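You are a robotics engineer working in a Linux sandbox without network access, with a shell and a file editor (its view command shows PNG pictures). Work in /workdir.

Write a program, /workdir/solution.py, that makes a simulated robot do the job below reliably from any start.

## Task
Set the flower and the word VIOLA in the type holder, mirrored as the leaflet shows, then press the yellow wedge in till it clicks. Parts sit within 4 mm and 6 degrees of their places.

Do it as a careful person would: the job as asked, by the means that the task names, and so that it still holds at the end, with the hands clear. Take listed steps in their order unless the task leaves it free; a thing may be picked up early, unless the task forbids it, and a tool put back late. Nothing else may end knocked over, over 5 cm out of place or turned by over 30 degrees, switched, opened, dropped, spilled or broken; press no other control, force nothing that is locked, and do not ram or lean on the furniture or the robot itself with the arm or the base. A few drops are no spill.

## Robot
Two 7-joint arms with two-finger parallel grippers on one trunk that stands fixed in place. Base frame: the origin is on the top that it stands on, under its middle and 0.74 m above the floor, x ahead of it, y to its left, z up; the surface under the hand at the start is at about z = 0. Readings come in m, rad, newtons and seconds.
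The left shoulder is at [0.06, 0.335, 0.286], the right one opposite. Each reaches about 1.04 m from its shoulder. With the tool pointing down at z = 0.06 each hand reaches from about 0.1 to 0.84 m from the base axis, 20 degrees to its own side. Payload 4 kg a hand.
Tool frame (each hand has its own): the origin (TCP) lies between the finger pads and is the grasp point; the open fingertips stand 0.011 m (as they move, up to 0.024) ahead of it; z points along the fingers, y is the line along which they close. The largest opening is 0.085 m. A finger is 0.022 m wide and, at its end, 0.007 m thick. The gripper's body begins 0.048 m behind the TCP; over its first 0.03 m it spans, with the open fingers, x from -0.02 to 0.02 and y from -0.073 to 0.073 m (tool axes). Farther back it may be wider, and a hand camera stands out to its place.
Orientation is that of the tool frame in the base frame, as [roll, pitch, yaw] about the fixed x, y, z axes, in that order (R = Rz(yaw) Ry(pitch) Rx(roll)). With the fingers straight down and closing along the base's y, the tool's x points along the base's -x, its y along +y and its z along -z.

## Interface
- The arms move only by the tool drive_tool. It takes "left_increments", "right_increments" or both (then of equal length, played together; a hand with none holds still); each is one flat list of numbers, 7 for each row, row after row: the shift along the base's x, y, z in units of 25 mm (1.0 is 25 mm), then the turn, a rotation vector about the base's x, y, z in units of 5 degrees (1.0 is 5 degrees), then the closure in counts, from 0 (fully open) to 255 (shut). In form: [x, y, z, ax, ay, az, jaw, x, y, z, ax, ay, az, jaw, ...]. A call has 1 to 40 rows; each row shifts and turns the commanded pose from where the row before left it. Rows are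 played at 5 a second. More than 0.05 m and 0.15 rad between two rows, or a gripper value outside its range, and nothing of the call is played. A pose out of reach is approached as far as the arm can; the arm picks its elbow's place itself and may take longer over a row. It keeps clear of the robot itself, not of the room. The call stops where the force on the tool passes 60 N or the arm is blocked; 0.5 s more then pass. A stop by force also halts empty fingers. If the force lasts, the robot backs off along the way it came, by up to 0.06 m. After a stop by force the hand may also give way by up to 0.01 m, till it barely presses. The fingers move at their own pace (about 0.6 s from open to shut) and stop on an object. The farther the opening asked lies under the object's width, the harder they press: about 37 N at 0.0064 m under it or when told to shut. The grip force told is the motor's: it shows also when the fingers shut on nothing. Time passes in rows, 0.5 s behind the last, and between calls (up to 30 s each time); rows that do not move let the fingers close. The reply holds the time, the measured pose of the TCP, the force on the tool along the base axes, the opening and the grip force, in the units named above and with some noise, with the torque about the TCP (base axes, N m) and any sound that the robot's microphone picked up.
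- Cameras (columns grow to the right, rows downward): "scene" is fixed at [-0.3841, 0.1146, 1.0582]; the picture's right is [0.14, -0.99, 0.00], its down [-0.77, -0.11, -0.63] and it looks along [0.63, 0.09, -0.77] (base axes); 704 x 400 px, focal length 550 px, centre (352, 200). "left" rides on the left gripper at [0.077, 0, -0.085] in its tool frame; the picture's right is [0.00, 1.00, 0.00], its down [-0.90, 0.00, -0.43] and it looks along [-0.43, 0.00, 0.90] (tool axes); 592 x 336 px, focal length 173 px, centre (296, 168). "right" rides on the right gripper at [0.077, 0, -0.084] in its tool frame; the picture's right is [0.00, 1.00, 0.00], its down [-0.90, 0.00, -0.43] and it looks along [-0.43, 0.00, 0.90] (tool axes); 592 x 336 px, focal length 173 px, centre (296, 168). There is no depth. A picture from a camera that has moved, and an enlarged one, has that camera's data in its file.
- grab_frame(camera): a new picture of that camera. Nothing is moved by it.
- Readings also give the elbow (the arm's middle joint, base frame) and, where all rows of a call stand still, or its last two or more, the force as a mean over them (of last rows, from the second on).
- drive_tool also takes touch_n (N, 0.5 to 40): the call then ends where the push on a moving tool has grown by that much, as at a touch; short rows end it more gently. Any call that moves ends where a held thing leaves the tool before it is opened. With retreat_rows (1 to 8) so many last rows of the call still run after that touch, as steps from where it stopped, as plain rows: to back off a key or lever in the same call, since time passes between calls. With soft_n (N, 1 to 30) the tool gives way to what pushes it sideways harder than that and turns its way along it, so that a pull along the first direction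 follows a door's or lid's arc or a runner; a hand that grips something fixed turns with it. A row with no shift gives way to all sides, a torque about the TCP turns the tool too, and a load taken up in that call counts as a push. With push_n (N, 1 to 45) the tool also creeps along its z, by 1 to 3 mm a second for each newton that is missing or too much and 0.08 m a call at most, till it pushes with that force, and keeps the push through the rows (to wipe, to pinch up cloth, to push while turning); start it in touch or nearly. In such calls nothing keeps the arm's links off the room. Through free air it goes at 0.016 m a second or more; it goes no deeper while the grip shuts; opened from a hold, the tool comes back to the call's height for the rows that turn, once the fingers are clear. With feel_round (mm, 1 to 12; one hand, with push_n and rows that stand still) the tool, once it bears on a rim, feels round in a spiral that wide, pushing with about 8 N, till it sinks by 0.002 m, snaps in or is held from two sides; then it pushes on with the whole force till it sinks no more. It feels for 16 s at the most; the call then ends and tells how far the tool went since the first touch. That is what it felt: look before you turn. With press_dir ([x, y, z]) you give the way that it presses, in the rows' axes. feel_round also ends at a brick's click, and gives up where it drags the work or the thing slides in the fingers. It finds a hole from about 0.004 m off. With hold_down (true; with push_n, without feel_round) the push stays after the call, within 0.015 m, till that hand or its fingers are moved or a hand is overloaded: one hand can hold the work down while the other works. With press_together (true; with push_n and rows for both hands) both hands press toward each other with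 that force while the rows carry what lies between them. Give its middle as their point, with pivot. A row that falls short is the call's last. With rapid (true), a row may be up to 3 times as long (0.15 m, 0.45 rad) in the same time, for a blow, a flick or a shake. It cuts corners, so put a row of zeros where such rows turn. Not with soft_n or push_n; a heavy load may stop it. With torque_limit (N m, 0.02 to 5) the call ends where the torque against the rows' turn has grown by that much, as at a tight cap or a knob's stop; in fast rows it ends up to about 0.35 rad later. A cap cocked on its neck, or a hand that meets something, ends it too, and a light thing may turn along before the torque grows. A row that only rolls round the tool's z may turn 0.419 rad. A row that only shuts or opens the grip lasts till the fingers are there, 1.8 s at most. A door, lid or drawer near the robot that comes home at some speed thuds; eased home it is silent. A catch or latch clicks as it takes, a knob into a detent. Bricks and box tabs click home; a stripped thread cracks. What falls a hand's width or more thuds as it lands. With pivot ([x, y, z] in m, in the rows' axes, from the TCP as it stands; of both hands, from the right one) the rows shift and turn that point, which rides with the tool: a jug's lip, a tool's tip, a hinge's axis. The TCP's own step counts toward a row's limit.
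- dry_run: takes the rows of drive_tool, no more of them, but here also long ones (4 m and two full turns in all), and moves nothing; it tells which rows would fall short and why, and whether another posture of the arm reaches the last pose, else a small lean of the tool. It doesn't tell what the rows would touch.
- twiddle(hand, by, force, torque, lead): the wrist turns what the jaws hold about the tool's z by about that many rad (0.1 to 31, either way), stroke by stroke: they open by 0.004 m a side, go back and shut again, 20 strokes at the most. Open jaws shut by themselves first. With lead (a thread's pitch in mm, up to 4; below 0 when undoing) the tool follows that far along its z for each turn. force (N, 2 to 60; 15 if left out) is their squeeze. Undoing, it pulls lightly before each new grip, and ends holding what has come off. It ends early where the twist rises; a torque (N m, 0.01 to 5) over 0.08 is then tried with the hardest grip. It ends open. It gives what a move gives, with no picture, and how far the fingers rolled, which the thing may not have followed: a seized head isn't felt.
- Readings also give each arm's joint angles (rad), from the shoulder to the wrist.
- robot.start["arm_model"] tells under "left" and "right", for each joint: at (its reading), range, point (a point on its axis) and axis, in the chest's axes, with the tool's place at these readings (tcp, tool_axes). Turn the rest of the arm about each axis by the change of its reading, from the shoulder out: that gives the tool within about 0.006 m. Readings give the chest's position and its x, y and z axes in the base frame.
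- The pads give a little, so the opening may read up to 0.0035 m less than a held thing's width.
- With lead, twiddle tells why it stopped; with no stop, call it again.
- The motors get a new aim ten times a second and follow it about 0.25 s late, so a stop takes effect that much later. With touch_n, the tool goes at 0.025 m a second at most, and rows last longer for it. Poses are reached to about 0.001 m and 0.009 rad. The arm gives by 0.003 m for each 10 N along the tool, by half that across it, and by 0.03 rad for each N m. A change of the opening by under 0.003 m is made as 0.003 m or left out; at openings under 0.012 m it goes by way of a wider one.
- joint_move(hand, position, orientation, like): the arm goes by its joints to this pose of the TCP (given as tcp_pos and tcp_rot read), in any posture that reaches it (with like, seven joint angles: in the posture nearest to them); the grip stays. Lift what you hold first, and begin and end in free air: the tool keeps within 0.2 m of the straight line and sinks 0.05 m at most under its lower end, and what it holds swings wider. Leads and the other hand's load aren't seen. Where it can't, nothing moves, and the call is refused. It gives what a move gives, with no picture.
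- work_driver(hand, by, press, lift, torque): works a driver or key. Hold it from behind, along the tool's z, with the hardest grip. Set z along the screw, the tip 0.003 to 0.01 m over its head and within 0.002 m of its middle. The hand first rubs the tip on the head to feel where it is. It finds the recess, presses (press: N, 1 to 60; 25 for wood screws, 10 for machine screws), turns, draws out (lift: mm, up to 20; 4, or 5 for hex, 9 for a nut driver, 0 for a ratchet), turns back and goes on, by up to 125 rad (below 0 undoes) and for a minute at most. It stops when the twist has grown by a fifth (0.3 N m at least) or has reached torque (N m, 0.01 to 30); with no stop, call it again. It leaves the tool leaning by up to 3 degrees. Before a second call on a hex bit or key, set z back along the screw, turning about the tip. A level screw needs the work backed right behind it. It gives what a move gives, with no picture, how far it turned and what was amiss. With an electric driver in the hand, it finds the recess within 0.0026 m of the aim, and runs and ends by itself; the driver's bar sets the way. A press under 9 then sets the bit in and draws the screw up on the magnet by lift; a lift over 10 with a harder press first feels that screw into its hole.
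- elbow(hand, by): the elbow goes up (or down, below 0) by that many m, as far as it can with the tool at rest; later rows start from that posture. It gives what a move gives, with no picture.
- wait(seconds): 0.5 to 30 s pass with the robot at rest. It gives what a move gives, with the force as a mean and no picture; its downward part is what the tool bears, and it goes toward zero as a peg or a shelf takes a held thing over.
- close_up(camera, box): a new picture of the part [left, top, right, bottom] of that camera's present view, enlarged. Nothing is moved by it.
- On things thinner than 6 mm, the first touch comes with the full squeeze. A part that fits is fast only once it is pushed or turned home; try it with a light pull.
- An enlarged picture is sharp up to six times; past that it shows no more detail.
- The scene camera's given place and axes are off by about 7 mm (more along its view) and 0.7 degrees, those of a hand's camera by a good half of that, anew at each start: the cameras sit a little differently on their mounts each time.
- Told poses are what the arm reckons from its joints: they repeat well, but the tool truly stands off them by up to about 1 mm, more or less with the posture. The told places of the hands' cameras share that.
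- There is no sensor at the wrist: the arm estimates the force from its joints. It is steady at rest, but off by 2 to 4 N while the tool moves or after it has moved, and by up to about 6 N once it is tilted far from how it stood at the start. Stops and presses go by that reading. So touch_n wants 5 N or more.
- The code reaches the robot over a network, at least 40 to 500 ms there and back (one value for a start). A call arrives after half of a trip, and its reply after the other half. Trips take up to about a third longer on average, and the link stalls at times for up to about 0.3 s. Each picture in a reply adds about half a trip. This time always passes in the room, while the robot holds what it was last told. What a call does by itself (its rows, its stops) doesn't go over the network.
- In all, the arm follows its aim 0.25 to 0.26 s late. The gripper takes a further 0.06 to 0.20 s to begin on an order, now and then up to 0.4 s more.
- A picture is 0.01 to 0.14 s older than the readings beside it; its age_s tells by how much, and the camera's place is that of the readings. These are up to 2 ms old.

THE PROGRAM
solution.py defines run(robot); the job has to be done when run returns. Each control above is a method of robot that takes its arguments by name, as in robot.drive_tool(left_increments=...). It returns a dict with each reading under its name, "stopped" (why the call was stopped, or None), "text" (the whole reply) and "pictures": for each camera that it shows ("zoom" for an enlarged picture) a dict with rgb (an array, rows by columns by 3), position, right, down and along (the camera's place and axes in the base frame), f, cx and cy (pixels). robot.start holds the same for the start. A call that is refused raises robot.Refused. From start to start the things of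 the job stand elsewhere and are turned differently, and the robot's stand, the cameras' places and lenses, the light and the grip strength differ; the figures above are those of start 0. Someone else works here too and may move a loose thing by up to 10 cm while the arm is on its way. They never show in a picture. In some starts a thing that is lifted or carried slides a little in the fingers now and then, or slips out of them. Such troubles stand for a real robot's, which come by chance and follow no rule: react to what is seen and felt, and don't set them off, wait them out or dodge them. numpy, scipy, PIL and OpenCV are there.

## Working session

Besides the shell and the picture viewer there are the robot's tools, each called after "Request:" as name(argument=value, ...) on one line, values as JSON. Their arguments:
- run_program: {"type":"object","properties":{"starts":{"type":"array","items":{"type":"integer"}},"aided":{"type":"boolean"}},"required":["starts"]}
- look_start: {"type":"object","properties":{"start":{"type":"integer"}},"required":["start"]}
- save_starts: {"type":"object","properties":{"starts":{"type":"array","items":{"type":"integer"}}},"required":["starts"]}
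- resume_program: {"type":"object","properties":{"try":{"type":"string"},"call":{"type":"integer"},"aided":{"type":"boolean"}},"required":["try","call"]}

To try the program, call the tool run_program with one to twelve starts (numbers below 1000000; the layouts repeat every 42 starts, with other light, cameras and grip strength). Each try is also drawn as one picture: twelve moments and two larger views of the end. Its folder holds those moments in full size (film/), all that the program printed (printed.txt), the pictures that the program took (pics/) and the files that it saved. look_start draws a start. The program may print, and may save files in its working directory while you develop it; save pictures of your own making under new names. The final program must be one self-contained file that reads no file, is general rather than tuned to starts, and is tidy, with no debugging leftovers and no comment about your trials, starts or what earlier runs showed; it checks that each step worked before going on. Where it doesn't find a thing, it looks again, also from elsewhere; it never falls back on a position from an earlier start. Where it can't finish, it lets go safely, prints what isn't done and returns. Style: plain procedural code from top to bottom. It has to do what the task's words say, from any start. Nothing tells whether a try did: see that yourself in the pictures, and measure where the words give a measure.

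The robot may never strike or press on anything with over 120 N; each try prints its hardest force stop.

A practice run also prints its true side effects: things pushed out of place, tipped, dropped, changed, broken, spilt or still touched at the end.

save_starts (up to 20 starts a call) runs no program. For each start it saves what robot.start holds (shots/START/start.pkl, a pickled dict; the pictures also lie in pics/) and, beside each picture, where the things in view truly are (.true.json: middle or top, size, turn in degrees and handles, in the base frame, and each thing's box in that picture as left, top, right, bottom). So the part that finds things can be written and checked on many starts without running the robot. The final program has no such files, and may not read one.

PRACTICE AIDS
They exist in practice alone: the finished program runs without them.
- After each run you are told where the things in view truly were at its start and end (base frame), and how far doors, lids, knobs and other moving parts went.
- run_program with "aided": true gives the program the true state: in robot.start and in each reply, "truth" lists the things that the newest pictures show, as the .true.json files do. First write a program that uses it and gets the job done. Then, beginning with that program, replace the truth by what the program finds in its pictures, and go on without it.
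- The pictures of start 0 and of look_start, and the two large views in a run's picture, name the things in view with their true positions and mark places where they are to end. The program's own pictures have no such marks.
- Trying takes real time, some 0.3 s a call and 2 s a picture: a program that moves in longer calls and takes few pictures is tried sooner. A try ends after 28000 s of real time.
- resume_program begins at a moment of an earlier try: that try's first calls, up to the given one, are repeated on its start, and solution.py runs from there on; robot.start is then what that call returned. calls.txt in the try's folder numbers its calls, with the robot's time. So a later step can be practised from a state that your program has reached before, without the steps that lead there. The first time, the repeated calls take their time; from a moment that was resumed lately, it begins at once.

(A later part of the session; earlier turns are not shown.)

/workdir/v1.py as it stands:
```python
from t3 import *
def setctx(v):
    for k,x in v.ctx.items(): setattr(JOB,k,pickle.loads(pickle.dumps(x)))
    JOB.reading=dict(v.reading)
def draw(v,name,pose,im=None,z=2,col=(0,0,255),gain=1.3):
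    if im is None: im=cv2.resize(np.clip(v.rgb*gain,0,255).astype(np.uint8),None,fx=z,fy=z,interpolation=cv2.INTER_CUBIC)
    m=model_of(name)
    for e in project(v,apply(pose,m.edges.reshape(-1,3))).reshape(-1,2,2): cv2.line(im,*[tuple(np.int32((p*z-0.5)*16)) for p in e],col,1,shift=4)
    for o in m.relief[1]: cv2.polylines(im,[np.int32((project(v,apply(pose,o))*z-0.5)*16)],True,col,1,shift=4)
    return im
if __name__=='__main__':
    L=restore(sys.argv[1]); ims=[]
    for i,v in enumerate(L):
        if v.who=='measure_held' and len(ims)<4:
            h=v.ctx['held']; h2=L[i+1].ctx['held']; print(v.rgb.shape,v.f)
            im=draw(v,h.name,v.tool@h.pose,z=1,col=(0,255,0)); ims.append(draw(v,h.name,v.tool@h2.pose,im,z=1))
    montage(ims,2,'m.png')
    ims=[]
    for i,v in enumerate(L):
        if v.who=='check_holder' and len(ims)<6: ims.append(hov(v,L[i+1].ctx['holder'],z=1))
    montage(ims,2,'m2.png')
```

```bash
cd /workdir; cat lg.sh; ls runs | tail -5; d=runs/023_start48; ls $d; awk '$1>=486 && $1<=548' $d/out.txt | cut -c1-330
```

```text
#!/bin/bash
# compact log: lg.sh run from to
awk -v a=${2:-0} -v b=${3:-99999} '$1+0>=a && $1+0<=b' /workdir/runs/$1/out.txt | grep -v -e 'route 1' -e set_jaws -e "look (" -e '> search' -e recognise | sed -e 's/np\.//g; s/float32//g; s/float64//g; s/'"'"'//g; s/True_/True/' | grep -v -E 'drive.*, , \{\}\)' | cut -c1-${W:-200}
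023_start47
023_start48
023_start51
023_start55
023_start57
calls.txt
film
film.png
log.pkl
out.txt
pics
printed.txt
solution.py
 486.9 travel ('r', True, [1.1, 0.73, -0.0, 1.42, 0.0, 0.99, 0.24], '(306.1 154.9 115.8|-179.9 -0.1 76.8)') 
 486.9 look ('71r', 'look_again') 
 486.9 recognise ('A', 3, 2605, 0.87, 0.79) 
 486.9 identify [307.0, 158.0] False None [('A', '(307.1 158.0 11.8|0.0 0.0 77.3)', 0.87, 'TE(0.1 2.0|-0.7) z13.0')]
 489.0 drive ('r', 'z68.8', 'err', [-0.1, -0.3, -0.5], 'F', [1.5, 0.3, 0.1], 'gap', 0.0373, '', {}) 
 491.1 drive ('r', 'z35.8', 'err', [0.1, 0.6, 9.9], 'F', [1.5, 0.2, 0.2], 'gap', 0.0373, 'STOP', {'touch_n': 7}) 
 491.1 set_jaws ('r', np.float64(37.0), 0.0373, 0.1) 
 492.2 drive ('r', 'z68.8', 'err', [0.0, -1.1, 0.8], 'F', [0.5, 1.3, -1.3], 'gap', 0.0373, '', {}) 
 493.5 drive ('r', 'z115.8', 'err', [-0.0, -0.7, 1.0], 'F', [0.6, 1.4, -2.2], 'gap', 0.0373, '', {}) 
 493.5 take ('A', False) 
 493.5 > search ('A', 'right')
 493.5 next_move ('A', 'right', 'sets', 28, 0, 0, '(307.1 158.0 11.8|0.0 0.0 77.3)', '(298.8 254.3 28.0|0.0 -0.0 -133.6)', 1.6) 
 493.5 set_jaws ('r', np.float64(37.0), 0.0373, 0.0) 
 493.5 travel ('l', True, [0.0, -0.3, 0.0, 1.2, 0.0, 1.7, 0.0], '(341.5 328.9 618.2|-179.9 -30.9 -0.1)') 
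 493.5 route 1 
 503.9 travel ('r', True, [1.27, 0.75, 0.3, 1.42, -0.24, 1.01, -2.71], '(306.7 156.6 115.5|179.8 0.0 -102.5)') 
 503.9 look ('72r', 'look_again') 
 503.9 recognise ('A', 3, 2568, 0.86, 0.68) 
 503.9 identify [306.0, 156.0] False None [('A', '(306.3 155.7 11.8|-0.0 -0.0 77.9)', 0.86, 'TE(-0.7 -0.3|-0.1) z13.0')]
 506.1 drive ('r', 'z68.8', 'err', [0.2, -0.2, -0.4], 'F', [2.2, 1.3, 0.4], 'gap', 0.0373, '', {}) 
 508.4 drive ('r', 'z35.8', 'err', [-0.0, 0.4, 5.3], 'F', [1.0, 0.7, 0.7], 'gap', 0.0373, 'STOP', {'touch_n': 7}) 
 508.4 set_jaws ('r', np.float64(37.0), 0.0373, 0.1) 
 509.4 drive ('r', 'z68.8', 'err', [-0.2, -0.3, 0.5], 'F', [-1.1, 2.0, -1.7], 'gap', 0.0373, '', {}) 
 510.7 drive ('r', 'z115.8', 'err', [-0.1, -0.4, 0.5], 'F', [2.1, 0.6, -1.2], 'gap', 0.0373, '', {}) 
 510.7 take ('A', False) 
 510.7 > search ('A', 'right')
 510.7 next_move ('A', 'right', 'BLIND', 45, 0, 0, '(306.3 155.7 11.8|0.0 -0.0 -133.6)', '(306.3 155.7 11.8|0.0 -0.0 -133.6)', -11.7) 
 512.8 set_jaws ('r', 54.0, 0.0541, 0.1) 
 512.8 travel ('l', True, [0.0, -0.3, 0.0, 1.2, 0.0, 1.7, 0.0], '(341.5 328.9 618.2|-179.9 -30.9 -0.1)') 
 512.8 route 1 
 522.0 travel ('r', True, [1.27, 0.76, 0.3, 1.44, -0.24, 0.98, -0.1], '(306.6 155.4 105.5|179.9 -0.1 46.2)') 
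 522.0 look ('73r', 'look_again') 
 522.0 recognise ('A', 3, 2654, 0.9, 0.83) 
 522.0 identify [307.0, 157.0] False None [('A', '(307.5 157.6 11.8|0.0 0.0 77.5)', 0.9, 'TE(0.5 1.6|-0.5) z13.0')]
 524.1 drive ('r', 'z58.3', 'err', [0.1, -0.3, -0.3], 'F', [0.2, 0.8, 1.4], 'gap', 0.0541, '', {}) 
 525.6 drive ('r', 'z25.3', 'err', [-0.2, 0.8, 23.0], 'F', [-0.3, 1.4, 0.1], 'gap', 0.0541, 'STOP', {'touch_n': 7}) 
 525.6 set_jaws ('r', 54.0, 0.0541, 0.0) 
 526.5 drive ('r', 'z58.3', 'err', [-0.3, -0.8, -0.3], 'F', [0.7, 1.7, -0.5], 'gap', 0.0541, '', {}) 
 528.0 drive ('r', 'z105.3', 'err', [0.5, -0.2, 0.6], 'F', [0.4, 2.1, -2.3], 'gap', 0.0541, '', {}) 
 528.0 take ('A', False) 
 528.0 > search ('A', 'right')
 528.0 next_move ('A', 'right', 'BLIND', 45, 0, 0, '(307.5 157.6 11.8|0.0 -0.0 -133.6)', '(307.5 157.6 11.8|0.0 -0.0 -133.6)', -13.0) 
 528.0 set_jaws ('r', 54.0, 0.0541, 0.1) 
 528.0 travel ('l', True, [0.0, -0.3, 0.0, 1.2, 0.0, 1.7, 0.0], '(341.5 328.9 618.2|-179.9 -30.9 -0.1)') 
 528.0 route 1 
 534.2 travel ('r', True, [1.27, 0.76, 0.3, 1.43, -0.24, 0.99, -1.67], '(307.2 157.5 104.8|180.0 0.0 -43.4)') 
 534.2 look ('74r', 'look_again') 
 534.2 recognise ('A', 3, 2550, 0.87, 0.92) 
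 534.2 identify [307.0, 157.0] False None [('A', '(307.4 156.0 11.8|0.0 -0.0 77.8)', 0.87, 'TE(0.4 -0.0|-0.2) z13.0')]
 536.3 drive ('r', 'z58.3', 'err', [-0.2, -0.1, -0.4], 'F', [0.6, -0.1, 0.5], 'gap', 0.0541, '', {}) 
 538.4 drive ('r', 'z25.3', 'err', [-0.5, 1.0, 2.1], 'F', [0.3, 3.1, 5.2], 'gap', 0.0541, '', {'touch_n': 7}) 
 539.7 set_jaws ('r', 0, 0.0216, 22.1) 
 540.8 drive ('r', 'z58.3', 'err', [-0.2, -0.3, -0.1], 'F', [0.7, 1.6, -2.3], 'gap', 0.0216, '', {}) 
 542.1 drive ('r', 'z105.3', 'err', [-0.6, -0.3, -0.2], 'F', [-0.3, -0.2, -1.2], 'gap', 0.0216, '', {}) 
 542.1 take ('A', True) 
 542.1 > put_aside ()
 542.1 > let_go ()
 542.1 > put_aside ()
 546.9 drive ('r', 'z0.0', 'err', [-0.4, -0.1, 26.5], 'F', [0.0, 2.1, 0.9], 'gap', 0.0216, 'STOP', {'touch_n': 6}) 
```

```bash
cd /workdir; W=200 ./lg.sh 023_start55 295 460 | grep -v travel
```

```text
 298.0 set_down True 
 298.0 next_move (O, left, STAGE, 28, -40, 50, (300.0 100.0 15.0|180.0 0.0 60.0), (300.0 150.0 11.2|-60.0 90.0 0.0), 3.6) 
 310.1 identify [301.0, 98.0] False None [(O, (300.2 97.0 15.0|180.0 -0.0 -120.2), 0.97, TE(-1.8 -2.0|-0.2) z13.0)]
 314.7 drive (l, z30.1, err, [0.6, -0.0, 0.0], F, [0.1, -0.5, 4.0], gap, 0.0368, , {touch_n: 7}) 
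 319.5 take (O, False) 
 319.5 next_move (O, left, STAGE, 28, 50, -40, (300.2 97.0 15.0|180.0 -0.0 -120.2), (300.0 150.0 11.2|-120.0 -90.0 0.0), 3.6) 
 330.9 take (O, False) 
 330.9 identify [269.0, 178.0] False None [(O, (269.6 175.8 15.0|-180.0 -0.0 60.4), 0.98, TE(0.6 -0.2|0.4) z13.0)]
 330.9 next_move (O, left, STAGE, 23, -40, 50, (269.6 175.8 15.0|-180.0 -0.0 60.4), (300.0 100.0 13.8|90.0 0.0 150.0), 3.7) 
 344.2 identify [271.0, 175.0] False None [(O, (271.5 174.6 13.7|90.0 -0.0 -119.0), 0.94, TE(2.5 -1.4|70.7) z13.0)]
 344.2 take (O, False) 
 344.2 next_move (O, right, STAGE, 27, 0, 0, (271.5 174.6 13.7|90.0 -0.0 -119.0), (300.0 100.0 13.8|90.0 0.0 -90.0), 1.0) 
 357.8 identify [269.0, 176.0] False None [(O, (269.7 177.4 15.0|-180.0 0.0 59.6), 0.98, TE(0.7 1.4|-0.4) z13.0)]
 357.8 take (O, False) 
 357.8 next_move (O, left, STAGE, 23, -40, 50, (269.7 177.4 15.0|-180.0 0.0 59.6), (300.0 100.0 13.8|90.0 0.0 150.0), 3.6) 
 369.2 identify [271.0, 175.0] False None [(O, (270.6 175.6 13.7|90.0 0.0 -119.3), 0.96, TE(1.6 -0.4|75.1) z13.0)]
 369.2 take (O, False) 
 369.2 next_move (O, right, STAGE, 27, 0, 0, (270.6 175.6 13.7|90.0 0.0 -119.3), (300.0 100.0 13.8|90.0 0.0 -90.0), 1.0) 
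 381.7 identify [269.0, 176.0] False None [(O, (269.6 177.8 15.0|180.0 0.0 59.5), 0.97, TE(0.6 1.8|-0.5) z13.0)]
 381.7 take (O, False) 
 381.7 next_move (O, left, STAGE, 23, -40, 50, (269.6 177.8 15.0|180.0 0.0 59.5), (300.0 100.0 13.8|90.0 0.0 150.0), 3.6) 
 393.2 identify [271.0, 175.0] False None [(O, (270.0 175.5 13.7|90.0 0.0 -119.1), 0.96, TE(1.0 -0.5|-32.1) z13.0)]
 393.2 take (O, False) 
 393.2 next_move (O, right, STAGE, 27, 0, 0, (270.0 175.5 13.7|90.0 0.0 -119.1), (300.0 100.0 13.8|90.0 0.0 -90.0), 1.0) 
 405.3 identify [269.0, 177.0] False None [(O, (269.4 178.0 15.0|180.0 0.0 59.7), 0.98, TE(0.4 2.0|-0.3) z13.0)]
 405.3 take (O, False) 
 405.3 next_move (O, left, STAGE, 23, -40, 50, (269.4 178.0 15.0|180.0 0.0 59.7), (300.0 100.0 13.8|90.0 0.0 150.0), 3.6) 
 416.9 identify [270.0, 175.0] False None [(O, (270.3 175.4 13.7|90.0 -0.0 -119.7), 0.97, TE(1.3 -0.6|44.1) z13.0)]
 416.9 take (O, False) 
 416.9 next_move (O, right, STAGE, 27, 0, 0, (270.3 175.4 13.7|90.0 -0.0 -119.7), (300.0 100.0 13.8|90.0 0.0 -90.0), 1.0) 
 429.0 identify [269.0, 176.0] False None [(O, (269.4 177.7 15.0|180.0 0.0 59.7), 0.98, TE(0.4 1.7|-0.3) z13.0)]
 429.0 take (O, False) 
 429.0 next_move (O, left, STAGE, 23, -40, 50, (269.4 177.7 15.0|180.0 0.0 59.7), (300.0 100.0 13.8|90.0 0.0 150.0), 3.6) 
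 440.6 identify [270.0, 175.0] False None [(O, (269.7 175.5 13.7|90.0 -0.0 -119.6), 0.97, TE(0.7 -0.5|16.8) z13.0)]
 440.6 take (O, False) 
 440.6 next_move (O, right, STAGE, 27, 0, 0, (269.7 175.5 13.7|90.0 -0.0 -119.6), (300.0 100.0 13.8|90.0 0.0 -90.0), 1.0) 
 452.9 identify [269.0, 177.0] False None [(O, (269.4 178.0 15.0|180.0 0.0 59.4), 0.98, TE(0.4 2.0|-0.6) z13.0)]
 452.9 take (O, False) 
 452.9 next_move (O, left, STAGE, 23, -40, 50, (269.4 178.0 15.0|180.0 0.0 59.4), (300.0 100.0 13.8|90.0 0.0 150.0), 3.6) 
```

```bash
cd /workdir; cat src/a_head.py src/b_arm.py
```

```text
"""Sets the flower and the word VIOLA in the type holder, mirrored, and locks the line with the wedge.

The hand cameras are calibrated on their own finger pads and survey the table. Then one part after
the other is taken, measured in the hand, lowered into the channel and slid up to its neighbour.
A part that cannot go there in one move (it lies on its side, as the wedge does, or no grip suits
both places) is first set down on a free spot of the table and taken again.

Poses are 4 x 4 matrices and lengths are in metres. The holder's x points to its white dot and its
y to the top of the letters. A part's frame lies in the middle of its body and, once the part is
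set, has the holder's axes.
"""
from functools import lru_cache
from itertools import product
from types import SimpleNamespace

import cv2
import numpy as np
from scipy import ndimage
from scipy.spatial import ConvexHull
from scipy.spatial.transform import Rotation

MM, DEG = 0.001, np.pi / 180
UP = np.array([0.0, 0.0, 1.0])

# The parts: the line from the white dot on, the sizes (with the spare letters), the raised faces.
LINE = ('flower', 'V', 'I', 'O', 'L', 'A', 'wedge')
WIDTHS = {'flower': 22, 'V': 21, 'I': 12, 'O': 23, 'L': 17, 'A': 21.5, 'T': 19, 'F': 16}
HALF = {name: np.array([width / 2, 14, 12]) * MM for name, width in WIDTHS.items()}
HALF['wedge'] = np.array([8, 14, 15]) * MM
REVERSIBLE = ('I', 'O', 'wedge')
RELIEF, STROKE, BEVEL = 3 * MM, 3.5 * MM, 0.25 * MM
FACES = {
    'flower': [[(5.6 * np.sin(a) + 1.2 * np.sin(b), 5.6 * np.cos(a) + 1.2 * np.cos(b))
                for b in np.arange(5) * 90 * DEG] + [(0, 0)] for a in np.arange(5) * 72 * DEG],
    'V': [[(-6.3, 9), (0, -9.2), (6.3, 9)]],
    'I': [[(0, -9), (0, 9)]],
    'O': [[(7.7 * np.cos(a), 8.65 * np.sin(a)) for a in np.arange(17) * 22.5 * DEG]],
    'L': [[(4.7, 9), (4.7, -8.6), (-5, -8.6)]],
    'A': [[(-6.5, -9), (0, 9.2), (6.5, -9)], [(-4, -4.1), (4, -4.1)]],
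    'T': [[(-6, 8.6), (6, 8.6)], [(0, 8.6), (0, -9)]],
    'F': [[(4.2, -9), (4.2, 8.6), (-4.6, 8.6)], [(4.2, 0), (-2.3, 0)]],
    'wedge': [],
}

# The holder: the channel's floor, the top of its walls, the face of its brass stop.
FLOOR, RIM, STOP = 16 * MM, 27 * MM, 67 * MM

# The robot. Balls (x, y, z, radius in the tool frame) wrap the gripper; a finger's y counts from its pad.
HANDS = ('left', 'right')
OPEN, TIP, PAD = 85.1 * MM, 23.5 * MM, 11 * MM
FINGER_BALLS = np.array([(x, y, z, r) for x in (-7, 0, 7) for y, z, r in ((3.5, 19, 5), (5, 11, 6), (6, 2, 7))]
                        + [(0, 6, -10, 13), (0, 13, -24, 17), (0, 22, -48, 21), (0, 30, -73, 22)]) * MM
BODY_BALLS = np.array([(0, 0, -72, 32), (81, 0, -99, 20), (55, 0, -115, 12), (-40, 0, -100, 26), (56, 22, -150, 26),
                       (56, -22, -150, 26)] + [(0, 0, z, 42) for z in (-115, -150, -190, -230, -270)]) * MM
PARK = np.array([0, -0.3, 0, 1.2, 0, 1.7, 0])
LOOKOUTS = np.array([[0, -0.1, 0, 1.35, 0, 1.9, 0], [0.7, -0.1, 0, 1.7, 0, 1.7, 0], [-0.5, -0.2, 0, 1.7, 0, 1.8, 0],
                     [0.5, 0.1, 0, 1.6, 0, 2.0, 1.5], [0.3, -0.2, 0, 1.9, 0, 1.6, -1.5]])
MOUNT = np.array([[0, -0.9026, -0.4305, 0.077], [1, 0, 0, 0], [0, -0.4305, 0.9026, -0.085], [0, 0, 0, 1]])

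# Handling: the height of the look before each descent, the height from which that goes straight down,
# the play of the open jaws, and the gap left to the neighbour when a block is lowered.
HOVER, PLUNGE, PLAY, STANDOFF = 80 * MM, 33 * MM, 9 * MM, 6 * MM

# The map of the room, the heights of what stands in it, and how far at least the leaflet leans back.
CELL, CORNER, CELLS = 0.01, np.array([-1.0, -1.5]), (240, 300)
LOW_THINGS, TALL_THINGS, LEAN = 0.066, 0.28, 0.45

# What a pixel can show, and how well that (columns) suits what should be there (rows).
TABLE, WOOD, RED, YELLOW, OTHER = range(5)
WARM = (WOOD, RED, YELLOW)
LIKENESS = np.array([[1, 0, -1, 0, 0.5], [0, 1, -0.5, 0, 0.5], [-5, -9, 10, -9, 0.5], [0, 0.5, -1, 1, 0.5]])

JOB = SimpleNamespace()


class Trouble(Exception):
    """The job cannot go on."""


# ---------------------------------------------------------------- geometry

def about(axis, angle):
    """Rotation matrices about the x, y or z axis (0, 1, 2), for one angle or an array of them."""
    cos, sin = np.cos(angle), np.sin(angle)
    matrix = np.zeros(np.shape(angle) + (3, 3))
    i, j = (axis + 1) % 3, (axis + 2) % 3
    matrix[..., axis, axis], matrix[..., i, i], matrix[..., j, j] = 1, cos, cos
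    matrix[..., i, j], matrix[..., j, i] = -sin, sin
    return matrix


def pose_of(rotation=np.eye(3), position=(0, 0, 0)):
    pose = np.zeros(np.broadcast_shapes(np.shape(rotation)[:-2], np.shape(position)[:-1]) + (4, 4))
    pose[..., :3, :3], pose[..., :3, 3], pose[..., 3, 3] = rotation, position, 1
    return pose


def twist(offset):
    """The pose of a shift and a rotation vector, given as six numbers."""
    return pose_of(Rotation.from_rotvec(offset[3:]).as_matrix(), offset[:3])


def shifted(pose, shift):
    return pose_of(pose[:3, :3], pose[:3, 3] + shift)


def apply(pose, points):
    return points @ pose[..., :3, :3].swapaxes(-1, -2) + pose[..., None, :3, 3]


def between(first, second):
    """The second pose as seen from the first."""
    return np.linalg.inv(first) @ second


def apart(first, second):
    """The distance and the angle between two poses."""
    change = between(first, second)
    return np.linalg.norm(change[:3, 3]), Rotation.from_matrix(change[:3, :3]).magnitude()


def grid(*axes):
    return np.stack(np.meshgrid(*axes, indexing='ij'), -1)


def solid(pose, half, rounding=0.0):
    """A box with rounded edges; with a half size of zero across, it is a rod or a ball."""
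    return np.linalg.inv(pose), np.array(half, float), rounding


def gaps_to(solids, points):
    """The distance from each point to the nearest of the solids."""
    nearest = np.full(points.shape[:-1], np.inf)
    for inverse, half, rounding in solids:
        outside = np.maximum(np.abs(apply(inverse, points)) - half, 0)
        nearest = np.minimum(nearest, np.linalg.norm(outside, axis=-1) - rounding)
    return nearest


# ---------------------------------------------------------------- the arms

def read_arm(model, chest):
    """An arm's joints as they lie when it points straight up, their senses and their ranges."""
    points, axes = np.vstack([model['point'], model['tcp']]), np.array(model['axis'], float)
    for i in range(7):
        back = Rotation.from_rotvec(-axes[i] * model['at'][i]).as_matrix()
        points[i + 1:] = (points[i + 1:] - points[i]) @ back.T + points[i]
        axes[i + 1:] = axes[i + 1:] @ back.T
    return SimpleNamespace(points=points + chest, sense=np.sign(axes.sum(1)), range=np.array(model['range']))


def link_frames(hand, joints):
    """For each posture, the frames of the seven joints and of the tool."""
    arm = JOB.arms[hand]
    angles = np.atleast_2d(joints) * arm.sense
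    rotation, position, frames = np.eye(3), arm.points[0], []
    for i in range(7):
        rotation = rotation @ about(1 if i % 2 else 2, angles[:, i])
        frames.append(pose_of(rotation, position))
        position = position + rotation @ (arm.points[i + 1] - arm.points[i])
    return np.stack(frames + [pose_of(rotation @ about(2, np.pi), position)], 1)


def settle(hand, joints, goal):
    """Bend each posture as little as is needed to put the tool at the goal; also tells which got there."""
    for _ in range(3):
        frames = link_frames(hand, joints)
        axes = np.stack([frames[:, i, :3, 1 if i % 2 else 2] for i in range(7)], 1) * JOB.arms[hand].sense[:, None]
        slopes = np.concatenate([np.cross(axes, frames[:, 7:, :3, 3] - frames[:, :7, :3, 3]), 0.3 * axes], 2)
        turn = 0.5 * np.cross(frames[:, 7, :3, :3], goal[:3, :3], axis=-2).sum(-1)
        miss = np.concatenate([goal[:3, 3] - frames[:, 7, :3, 3], 0.3 * turn], 1)
        square = slopes.transpose(0, 2, 1) @ slopes + 1e-4 * np.eye(6)
        joints = joints + (slopes @ np.linalg.solve(square, miss[..., None]))[..., 0]
    return joints, np.linalg.norm(miss, axis=1) < 3 * MM


def joint_room(hand, joints):
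    """How far each posture is from the nearest end of a joint."""
    ends = JOB.arms[hand].range
    return np.minimum(joints - ends[:, 0], ends[:, 1] - joints).min(1)


def ball_joint_angles(rotation, side):
    """The turns about z, y and z that make up each rotation, with the middle one to the given side."""
    return np.column_stack([np.arctan2(side * rotation[:, 1, 2], side * rotation[:, 0, 2]),
                            side * np.arccos(np.clip(rotation[:, 2, 2], -1, 1)),
                            np.arctan2(side * rotation[:, 2, 1], -side * rotation[:, 2, 0])])


def postures(hand, goal):
    """The postures that put the tool at the goal, with the elbow swung round in steps."""
    arm = JOB.arms[hand]
    upper, fore, last = np.diff(arm.points[1::2, 2])
    span = goal[:3, 3] - last * goal[:3, 2] - [*arm.points[0, :2], arm.points[1, 2]]
    reach = np.linalg.norm(span)
    if not upper - fore < reach < upper + fore - 0.01:
        return np.zeros((0, 7))
    bend = np.arccos((reach ** 2 - upper ** 2 - fore ** 2) / (2 * upper * fore))
    lift = np.arctan2(fore * np.sin(bend), upper + fore * np.cos(bend))
    shoulder = (about(2, np.arctan2(span[1], span[0])) @ about(1, np.arccos(span[2] / reach))
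                @ about(2, np.arange(-84, 85, 12) * DEG) @ about(1, -lift))
    wrist = (shoulder @ about(1, bend)).transpose(0, 2, 1) @ goal[:3, :3] @ about(2, np.pi)
    joints = np.vstack([np.column_stack([ball_joint_angles(shoulder, a), np.full(len(shoulder), bend),
                                         ball_joint_angles(wrist, b)]) for a, b in product((1, -1), (1, -1))])
    joints, there = settle(hand, joints * arm.sense, goal)
    return joints[there & (joint_room(hand, joints) > 0.04)]


def tool_balls(gap):
    fingers = FINGER_BALLS + [0, gap / 2, 0, 0]
    return np.vstack([fingers, fingers * [1, -1, 1, 1], BODY_BALLS])


def rod(start, end, radius):
    along = np.subtract(end, start)
    rotation = Rotation.align_vectors([along], [UP])[0].as_matrix()
    return solid(pose_of(rotation, start + along / 2), (0, 0, np.linalg.norm(along) / 2), radius)


def robot_solids(other, joints):
    """What an arm has to keep clear of: the mast, both arm bases and the other arm in this posture."""
    solids = [rod((0, 0, 0), (0, 0, 0.05), 0.047), solid(pose_of(position=(-0.02, 0, 0.097)), (0.09, 0.026, 0.009)),
              rod((-0.005, 0, 0.1), (-0.2, 0, 1), 0.02)]
    for arm in JOB.arms.values():
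        shoulder = np.array([*arm.points[0, :2], arm.points[1, 2]])
        solids += [rod(shoulder * [1, 1, 0], shoulder, 0.048), solid(pose_of(position=shoulder), (0, 0, 0), 0.07)]
    corners = link_frames(other, joints)[0, 1::2, :3, 3]
    return solids + [rod(*corners[i:i + 2], radius) for i, radius in enumerate((0.07, 0.07, 0.1))]


def on_map(layer, points):
    cells = np.clip(((points[..., :2] - CORNER) / CELL).astype(int), 0, np.array(CELLS) - 1)
    return layer[cells[..., 0], cells[..., 1]]


def clearance(hand, joints, gap, floor, robot):
    """For each posture, the room left round the arm beyond the safety margins; below 0 it is not safe."""
    frames, balls = link_frames(hand, joints), tool_balls(gap)
    shoulder, elbow, wrist = (frames[:, i, None, :3, 3] for i in (1, 3, 5))
    steps = np.linspace(0.25, 1, 4)[:, None]
    tool = apply(frames[:, 7], balls[:, :3])
    centres = np.concatenate([shoulder + (elbow - shoulder) * steps[1:], elbow + (wrist - elbow) * steps, tool], 1)
    radii = np.concatenate([[0.065, 0.07, 0.09, 0.07, 0.06, 0.055, 0.06], balls[:, 3]])
    heights = centres[..., 2] - radii
    upper_arm = [solid(frames[:, 2], (0, 0, 0.21), 0.05)]
    feet = centres - LEAN * np.minimum(centres[..., 2:], TALL_THINGS) * JOB.back
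    to_tall = np.maximum(on_map(JOB.to_tall, centres), on_map(JOB.to_tall, feet) / np.hypot(1, LEAN))
    return np.min([(gaps_to(robot, centres) - radii).min(1) - 0.006,
                   (gaps_to(upper_arm, tool) - balls[:, 3]).min(1) - 0.006,
                   (on_map(JOB.to_wall, centres) - radii).min(1) - 0.01,
                   np.maximum(to_tall - radii, heights - TALL_THINGS).min(1) - 0.005,
                   heights.min(1) - floor], 0)


def route(hand, goal, attempt):
    """Postures to pass through on the way to a goal posture, or None; each attempt gives another way."""
    def room(joints):
        return clearance(hand, joints, gap_of(hand), LOW_THINGS, robot)

    def free(first, last):
        way = room(np.linspace(first, last, int(np.abs(last - first).max() / 0.04) + 2))
        return way.min() >= min(way[0], way[-1], 0) - 3 * MM

    start, robot = joints_of(hand), robot_solids(other_hand(hand), joints_of(other_hand(hand)))
    if room(goal) < min(room(PARK), 0) - 3 * MM:
        return None
    if attempt == 0 and free(start, goal):
        return [goal]
    middle, random = (start + goal) / 2, np.random.default_rng(attempt)
    vias = middle + random.uniform(0, 0.9, (600, 1)) * (PARK - middle + random.normal(0, 0.7, (600, 7)))
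    vias = vias[(joint_room(hand, vias) > 0.1) & (room(vias) > 0.02)]
    firsts, lasts = [], []
    for via in vias[np.argsort(np.linalg.norm(vias - start, axis=1) + np.linalg.norm(vias - goal, axis=1))]:
        from_start, to_goal = free(start, via), free(via, goal)
        if from_start and to_goal:
            return [via, goal]
        firsts, lasts = firsts + [via] * int(from_start), lasts + [via] * int(to_goal)
    return next(([first, last, goal] for first, last in product(firsts[:15], lasts[:15]) if free(first, last)), None)


# ---------------------------------------------------------------- moving

def other_hand(hand):
    return HANDS[1 - HANDS.index(hand)]


def joints_of(hand):
    return np.array(JOB.reading[hand + '_joint angles'])


def gap_of(hand):
    return JOB.reading[hand + '_finger_gap']


def tool_pose(hand):
    return pose_of(Rotation.from_euler('xyz', JOB.reading[hand + '_tcp_rot']).as_matrix(), JOB.reading[hand + '_tcp_pos'])


def note_move(hand, reply, goal):
    """Keep the readings after a move, and the pose that the next rows start from; tells how far the goal still is."""
    JOB.reading = reply
    JOB.clicked |= 'snap' in reply['text'] or 'heard: click' in reply['text']
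    miss = apart(tool_pose(hand), goal)[0]
    JOB.aims[hand] = tool_pose(hand) if reply['stopped'] or miss > 4 * MM else goal
    return miss


def rows_to(hand, goal, step):
    """The rows of drive_tool for a straight move to the goal."""
    now = JOB.aims[hand]
    shift, turn = goal[:3, 3] - now[:3, 3], Rotation.from_matrix(goal[:3, :3] @ now[:3, :3].T).as_rotvec()
    count = int(max(min(np.linalg.norm(shift) / step, 35), np.linalg.norm(turn) / 0.1)) + 1
    return np.r_[shift / count / 0.025, turn / count / (5 * DEG), JOB.closure[hand]].tolist() * count


def drive(hand, goal, step=0.02, **options):
    """Move the tool straight to the goal; tells how far from it the tool stopped."""
    return note_move(hand, JOB.robot.drive_tool(**{hand + '_increments': rows_to(hand, goal, step)}, **options), goal)


def in_reach(hand, goal):
    return 'fall short' not in JOB.robot.dry_run(**{hand + '_increments': rows_to(hand, goal, 0.02)})['text']


def set_jaws(hand, gap):
    closure = round(255 * (1 - gap / OPEN))
    if closure != JOB.closure[hand]:
        JOB.closure[hand] = closure
        note_move(hand, JOB.robot.drive_tool(**{hand + '_increments': [0, 0, 0, 0, 0, 0, closure]}), JOB.aims[hand])


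def follow(hand, way):
    """Take the arm through some postures, in hops short enough to stay on the checked way."""
    for via in way:
        start = joints_of(hand)
        hops = int(np.abs((via - start) * [1, 1, 1, 1, 1, 1, 0.6]).max()) + 1
        for joints in np.linspace(start, via, hops + 1)[1:]:
            pose = link_frames(hand, joints)[0, 7]
            reply = JOB.robot.joint_move(hand=hand, position=pose[:3, 3].tolist(), like=joints.tolist(),
                                         orientation=Rotation.from_matrix(pose[:3, :3]).as_euler('xyz').tolist())
            if note_move(hand, reply, pose) > 0.01 or reply['stopped']:
                return False
    return True


def travel(hand, goal):
    """Take the arm to a goal posture, by another way if one is refused; tells whether it got there."""
    if np.abs(joints_of(hand) - goal).max() < 0.03:
        return True
    for way in filter(None, (route(hand, goal, attempt) for attempt in range(4))):
        try:
            return follow(hand, way)
        except JOB.robot.Refused:
            continue
    return False


def rise(hand, height):
    """Lift the tool straight up until it is at least so high."""
    now = JOB.aims[hand]
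    if now[2, 3] < height - 2 * MM:
        drive(hand, shifted(now, (height - now[2, 3]) * UP))


def above(pose):
    """Where the tool waits over a pose: straight above it, unless that is too near to the mast."""
    outward = pose[:3, 3] * [1, 1, 0]
    return shifted(pose, HOVER * UP + outward * max(0.125 / np.linalg.norm(outward) - 1, 0))


def retreat(hand, low):
    rise(hand, low[2, 3] + PLUNGE)
    drive(hand, above(low))


def park(hand):
    rise(hand, 0.1)
    return travel(hand, PARK)
```

```bash
cd /workdir; cat v5.py; grep -n "" runs/023_start48/calls.txt | sed -n '300,335p' | cut -c1-220; ls runs/023_start48/pics | tail -30
```

```text
from v1 import *
L=restore(sys.argv[1]); a,b=map(float,sys.argv[2:4]); ims=[]
who=sys.argv[4].split(',') if len(sys.argv)>4 else None
for i,v in enumerate(L[:-1]):
    if a<=v.t<=b and (who is None or v.who in who):
        c=L[i+1].ctx; im=np.clip(v.rgb*1.3,0,255).astype(np.uint8)
        if v.who=='measure_held':
            im=draw(v,v.ctx['held'].name,v.tool@v.ctx['held'].pose,z=1,col=(0,255,0))
            if c['held'] is not None: im=draw(v,c['held'].name,v.tool@c['held'].pose,im,z=1)
        elif v.who in('check_holder','find_holder','inspect'): im=hov(v,c['holder'],z=1)
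        else:
            for n,p in c['places'].items():
                if between(v.pose,p)[2,3]>0.04: im=draw(v,n,p,im,z=1)
        cv2.putText(im,'%s %s %.0f'%(v.name,v.who,v.t),(3,16),0,0.6,(255,255,0),2); ims.append(im)
print(len(ims)); montage(ims[:12],3,'m.png',0.75)
300:300 482.4 s drive_tool
301:301 483.6 s drive_tool
302:302 483.8 s close_up
303:303 486.9 s joint_move
304:304 487.1 s dry_run
305:305 487.3 s close_up
306:306 489.0 s drive_tool
307:307 491.1 s drive_tool
308:308 492.2 s drive_tool
309:309 493.5 s drive_tool
310:310 498.9 s joint_move
311:311 503.9 s joint_move
312:312 504.1 s dry_run
313:313 504.3 s close_up
314:314 506.1 s drive_tool
315:315 508.4 s drive_tool
316:316 509.4 s drive_tool
317:317 510.7 s drive_tool
318:318 512.8 s drive_tool
319:319 517.4 s joint_move
320:320 522.0 s joint_move
321:321 522.2 s dry_run
322:322 522.4 s close_up
323:323 524.1 s drive_tool
324:324 525.6 s drive_tool
325:325 526.5 s drive_tool
326:326 528.0 s drive_tool
327:327 534.2 s joint_move
328:328 534.4 s dry_run
329:329 534.6 s close_up
330:330 536.3 s drive_tool
331:331 538.4 s drive_tool
332:332 539.7 s drive_tool
333:333 540.8 s drive_tool
334:334 542.1 s drive_tool
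335:335 546.9 s drive_tool
276_zoom.json
276_zoom.png
280_zoom.json
280_zoom.png
289_zoom.json
289_zoom.png
300_zoom.json
300_zoom.png
310_zoom.json
310_zoom.png
311_zoom.json
311_zoom.png
319_zoom.json
319_zoom.png
327_zoom.json
327_zoom.png
335_zoom.json
335_zoom.png
336_zoom.json
336_zoom.png
345_zoom.json
345_zoom.png
348_zoom.json
348_zoom.png
356_zoom.json
356_zoom.png
366_zoom.json
366_zoom.png
373_zoom.json
373_zoom.png
```

View /workdir/runs/023_start48/film.png

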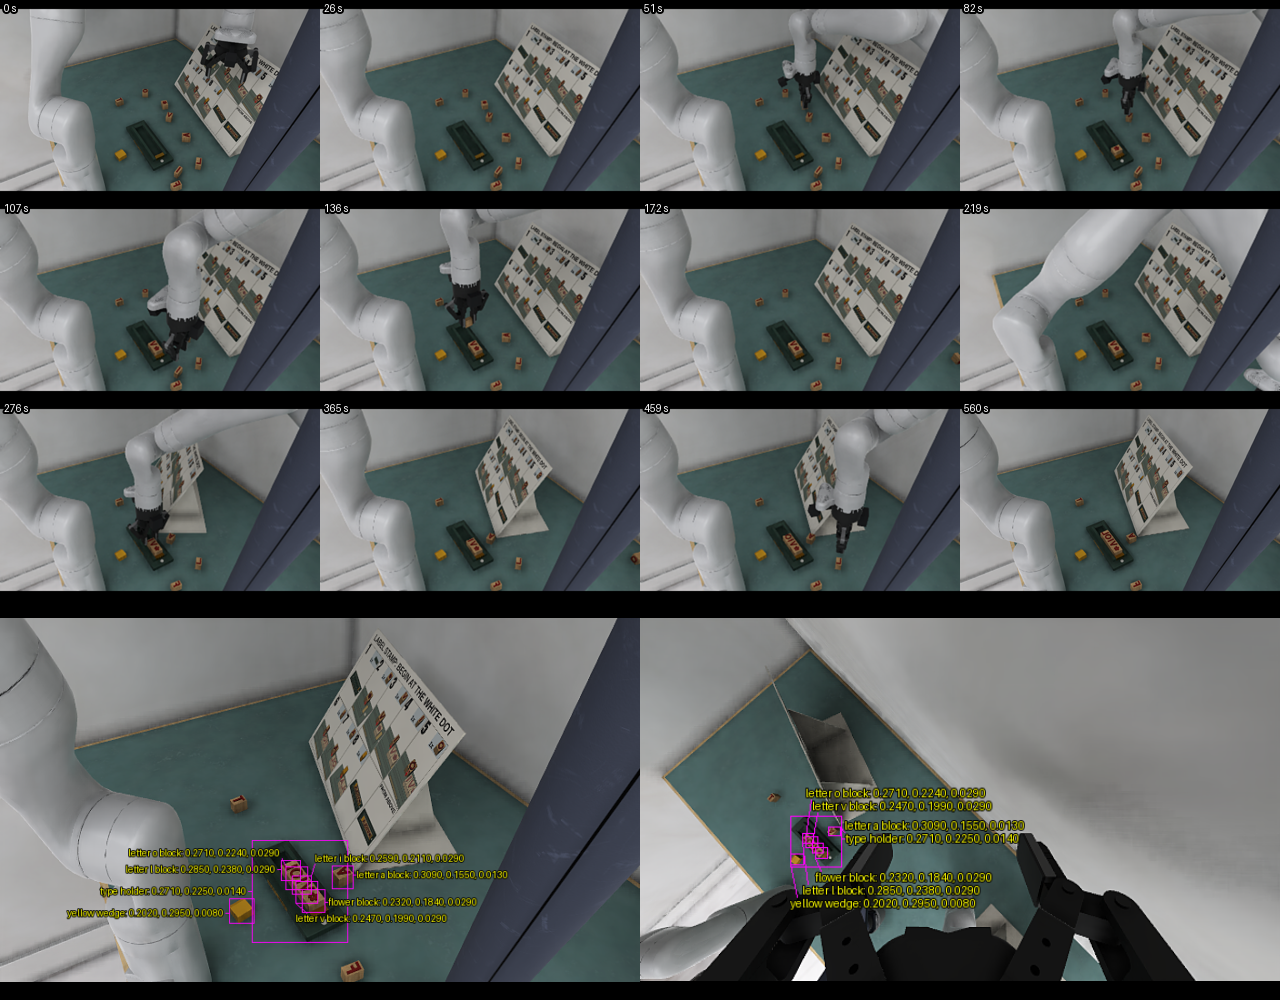

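```bash
cd /workdir; W=200 ./lg.sh 023_start48 120 280; cat runs/023_start48/printed.txt; ls runs/023_start48/film
```

```text
 123.8 lower 33.2 
 125.1 seat False 
 125.1 identify [264.0, 221.0] False None [(I, (264.3 221.1 29.0|0.0 -0.0 -133.9), 0.0, TE(-0.7 0.1|0.1) z33.0)]
 125.1 next_move (I, right, BLIND, 45, 0, 0, (264.3 221.1 29.0|0.0 -0.0 -133.9), (264.3 221.1 29.0|0.0 -0.0 -133.9), -9.8) 
 128.4 travel (l, True, [0.0, -0.3, 0.0, 1.2, 0.0, 1.7, 0.0], (341.9 329.1 617.6|179.8 -30.9 0.1)) 
 128.4 travel (r, True, [1.21, 0.81, -0.0, 1.21, 0.0, 1.13, -0.41], (263.6 217.9 131.7|-180.0 0.1 46.1)) 
 128.4 fit_holder (True, [0.57, 15.0], (272.7 226.7 0.0|0.0 -0.0 -133.4), TE(1.7 1.7|0.6) z14.0) 
 128.4 identify [265.0, 222.0] False None [(I, (265.2 221.5 29.0|0.0 -0.0 -133.4), 0.0, TE(0.2 0.5|0.6) z33.0)]
 132.4 drive (r, z51.5, err, [-0.3, -0.3, -0.0], F, [1.3, 1.0, 0.5], gap, 0.0541, , {touch_n: 7}) 
 136.0 take (I, True) 
 136.0 > put_aside ()
 136.0 travel (l, True, [0.0, -0.3, 0.0, 1.2, 0.0, 1.7, 0.0], (341.9 329.1 617.6|179.8 -30.9 0.1)) 
 136.0 route 2 
 145.0 travel (r, True, [0.1, 0.29, 0.0, 2.28, -0.0, 0.57, 2.0], (349.7 -299.6 114.2|179.9 0.1 119.8)) 
 150.1 drive (r, z25.2, err, [-0.2, 0.2, 7.6], F, [1.8, 0.3, -0.9], gap, 0.0265, STOP, {touch_n: 6}) 
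 150.1 lower -1.4 
 153.6 set_down True 
 153.6 > review ()
 153.6 route 2 
 161.1 travel (r, True, [0.0, -0.3, 0.0, 1.2, 0.0, 1.7, 0.0], (341.1 -328.4 618.0|-180.0 -31.1 0.0)) 
 162.6 travel (l, True, [0.0, -0.1, 0.0, 1.35, 0.0, 1.9, 0.0], (313.6 329.1 493.4|179.9 0.2 0.0)) 
 162.6 fit_holder (True, [0.68, 19.81], (271.6 223.3 0.0|0.0 -0.0 -133.6), TE(0.6 -1.7|0.4) z14.0) 
 162.6 fit_holder (True, [0.67, 19.91], (271.7 223.2 0.0|0.0 -0.0 -133.8), TE(0.7 -1.8|0.2) z14.0) 
 162.6 > inspect ()
 162.6 travel (r, True, [0.0, -0.3, 0.0, 1.2, 0.0, 1.7, 0.0], (341.3 -328.1 617.7|179.9 -31.0 0.1)) 
 162.6 travel (l, True, [0.0, -0.1, 0.0, 1.35, 0.0, 1.9, 0.0], (313.6 329.1 493.4|179.9 0.2 0.0)) 
 162.6 fit_holder (True, [0.72, 20.0], (271.8 223.2 0.0|0.0 -0.0 -133.5), TE(0.8 -1.8|0.5) z14.0) 
 162.6 seen_set (flower, True, [0.81, -0.0, -0.0], TE(0.8 -1.8|0.5) z14.0) 
 162.6 seen_set (V, True, [0.76, -0.67, -0.23], TE(0.8 -1.8|0.5) z14.0) 
 162.6 identify [354.0, -298.0] False None [(I, (353.2 -298.1 13.8|90.0 0.0 -59.9), 0.99, TE(4.2 1.9|-80.0) z14.0)]
 162.6 next_move (I, left, STAGE, 12, 0, 0, (353.2 -298.1 13.8|90.0 0.0 -59.9), (250.0 -250.0 13.8|90.0 0.0 -120.0), 2.5) cpu 4.9
 172.1 travel (r, True, [0.0, -0.3, 0.0, 1.2, 0.0, 1.7, 0.0], (341.4 -328.1 617.6|179.9 -31.0 0.1)) 
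 172.1 route 2 
 181.7 travel (l, True, [1.13, 1.14, -0.0, 0.57, 0.0, 1.44, 1.48], (352.6 -298.7 111.2|-179.9 0.2 -149.9)) 
 181.7 identify [350.0, -299.0] False None [(I, (349.0 -299.2 13.8|90.0 -0.0 -58.8), 0.97, TE(-0.0 0.8|10.0) z14.0)]
 186.5 drive (l, z31.3, err, [-0.1, 0.1, -0.6], F, [0.7, 0.0, -1.3], gap, 0.0212, , {touch_n: 7}) 
 190.0 take (I, True) 
 190.0 travel (r, True, [0.0, -0.3, 0.0, 1.2, 0.0, 1.7, 0.0], (341.3 -328.1 617.6|179.9 -31.0 0.1)) 
 193.7 travel (l, True, [1.25, 0.88, -0.0, 1.12, 0.0, 1.14, 2.41], (250.1 -249.9 111.4|180.0 0.3 150.1)) 
 193.7 measure_held ([0.97, (0.0 0.0 0.0|-0.0 0.0 0.0)], TE(1.2 0.1|6.8) z95.0) 
 199.1 drive (l, z22.3, err, [-0.2, -0.4, 8.8], F, [-0.4, 0.7, 0.9], gap, 0.012, STOP, {touch_n: 6}) 
 199.1 lower -0.2 
 202.6 set_down True 
 202.6 next_move (I, left, STAGE, 12, -40, 50, (250.0 -250.0 13.8|90.0 0.0 -120.0), (350.0 -300.0 11.8|0.0 0.0 30.0), 3.6) cpu 3.0
 202.6 travel (r, True, [0.0, -0.3, 0.0, 1.2, 0.0, 1.7, 0.0], (341.4 -328.1 617.6|179.9 -31.0 0.1)) 
 211.2 travel (l, True, [1.56, 0.74, 0.0, 1.75, 1.23, 0.63, 1.08], (238.3 -242.7 106.8|179.9 40.1 150.1)) 
 211.2 identify [249.0, -250.0] False None [(I, (248.9 -250.1 13.8|90.0 0.0 -119.7), 0.84, TE(-0.1 0.9|-2.0) z14.0)]
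 216.0 drive (l, z27.2, err, [-0.7, -0.0, -0.4], F, [-1.1, 0.4, 1.3], gap, 0.0212, , {touch_n: 7}) 
 219.5 take (I, True) 
 219.5 travel (r, True, [0.0, -0.3, 0.0, 1.2, 0.0, 1.7, 0.0], (341.3 -328.1 617.6|179.9 -31.0 0.2)) 
 219.5 route 2 
 226.5 travel (l, True, [1.19, 0.79, -0.0, 1.87, -0.28, -0.4, 0.17], (343.4 -287.9 105.1|-179.5 -50.1 -60.4)) 
 226.5 measure_held ([0.9, (-0.0 0.0 -1.0|0.0 -0.0 0.0)], TE(0.3 -0.5|-0.0) z90.0) 
 231.9 drive (l, z17.3, err, [0.6, -0.5, 11.1], F, [-0.1, 0.3, 2.6], gap, 0.012, STOP, {touch_n: 6}) 
 231.9 lower 2.1 
 235.3 set_down True 
 235.3 next_move (I, right, sets, 28, 0, 0, (350.0 -300.0 11.8|0.0 0.0 -150.0), (259.4 210.1 28.0|0.0 -0.0 -133.5), 3.1) 
 236.8 route 2 
 245.8 travel (l, True, [0.0, -0.3, 0.0, 1.2, 0.0, 1.7, 0.0], (340.7 328.8 617.9|179.9 -31.4 0.2)) 
 245.8 route 2 
 251.7 travel (r, True, [0.11, 0.3, 0.0, 2.26, -0.0, 0.58, 0.42], (354.8 -297.0 115.4|-180.0 -0.1 30.0)) 
 251.7 identify [350.0, -300.0] False None [(I, (350.5 -299.9 11.8|0.0 0.0 29.8), 0.8, TE(0.5 1.1|-0.2) z13.0)]
 256.0 drive (r, z35.8, err, [-0.6, -0.1, -0.2], F, [0.5, -0.4, 2.3], gap, 0.0375, , {touch_n: 7}) 
 259.5 take (I, True) 
 259.5 travel (l, True, [0.0, -0.3, 0.0, 1.2, 0.0, 1.7, 0.0], (341.1 328.6 617.6|180.0 -31.2 0.1)) 
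 259.5 route 2 
 265.9 travel (r, True, [1.21, 0.79, -0.0, 1.24, 0.0, 1.11, -0.4], (263.7 215.3 132.0|180.0 0.1 46.4)) 
 265.9 measure_held ([0.77, (1.0 -0.0 -0.0|0.0 0.0 -0.0)], TE(-0.1 1.2|0.5) z109.0) 
 265.9 fit_holder (True, [0.66, 8.0], (271.2 226.2 0.0|0.0 -0.0 -133.5), TE(0.2 1.2|0.5) z14.0) 
 271.8 drive (r, z43.0, err, [0.4, 0.5, 8.9], F, [1.5, 0.0, 0.5], gap, 0.0281, STOP, {touch_n: 6}) 
 271.8 lower -0.1 
 276.0 drive (r, z52.6, err, [4.5, 3.8, 0.8], F, [2.4, 1.2, -1.5], gap, 0.0281, STOP, {touch_n: 6}) 
 279.4 seat True 
 279.4 seen_set (I, True, [0.9, 0.0, 0.6], TE(0.2 1.2|0.5) z14.0) 
 279.4 next_move (O, left, sets, 28, 10, 10, (520.3 316.9 11.8|-0.0 0.0 -75.2), (270.8 225.8 28.0|0.0 -0.0 -133.5), 2.2) 
Not done, because the A could not be set. Still to set: A, wedge.
00_0s.png
01_26s.png
02_51s.png
03_82s.png
04_107s.png
05_136s.png
06_172s.png
07_219s.png
08_276s.png
09_365s.png
10_459s.png
11_560s.png
```

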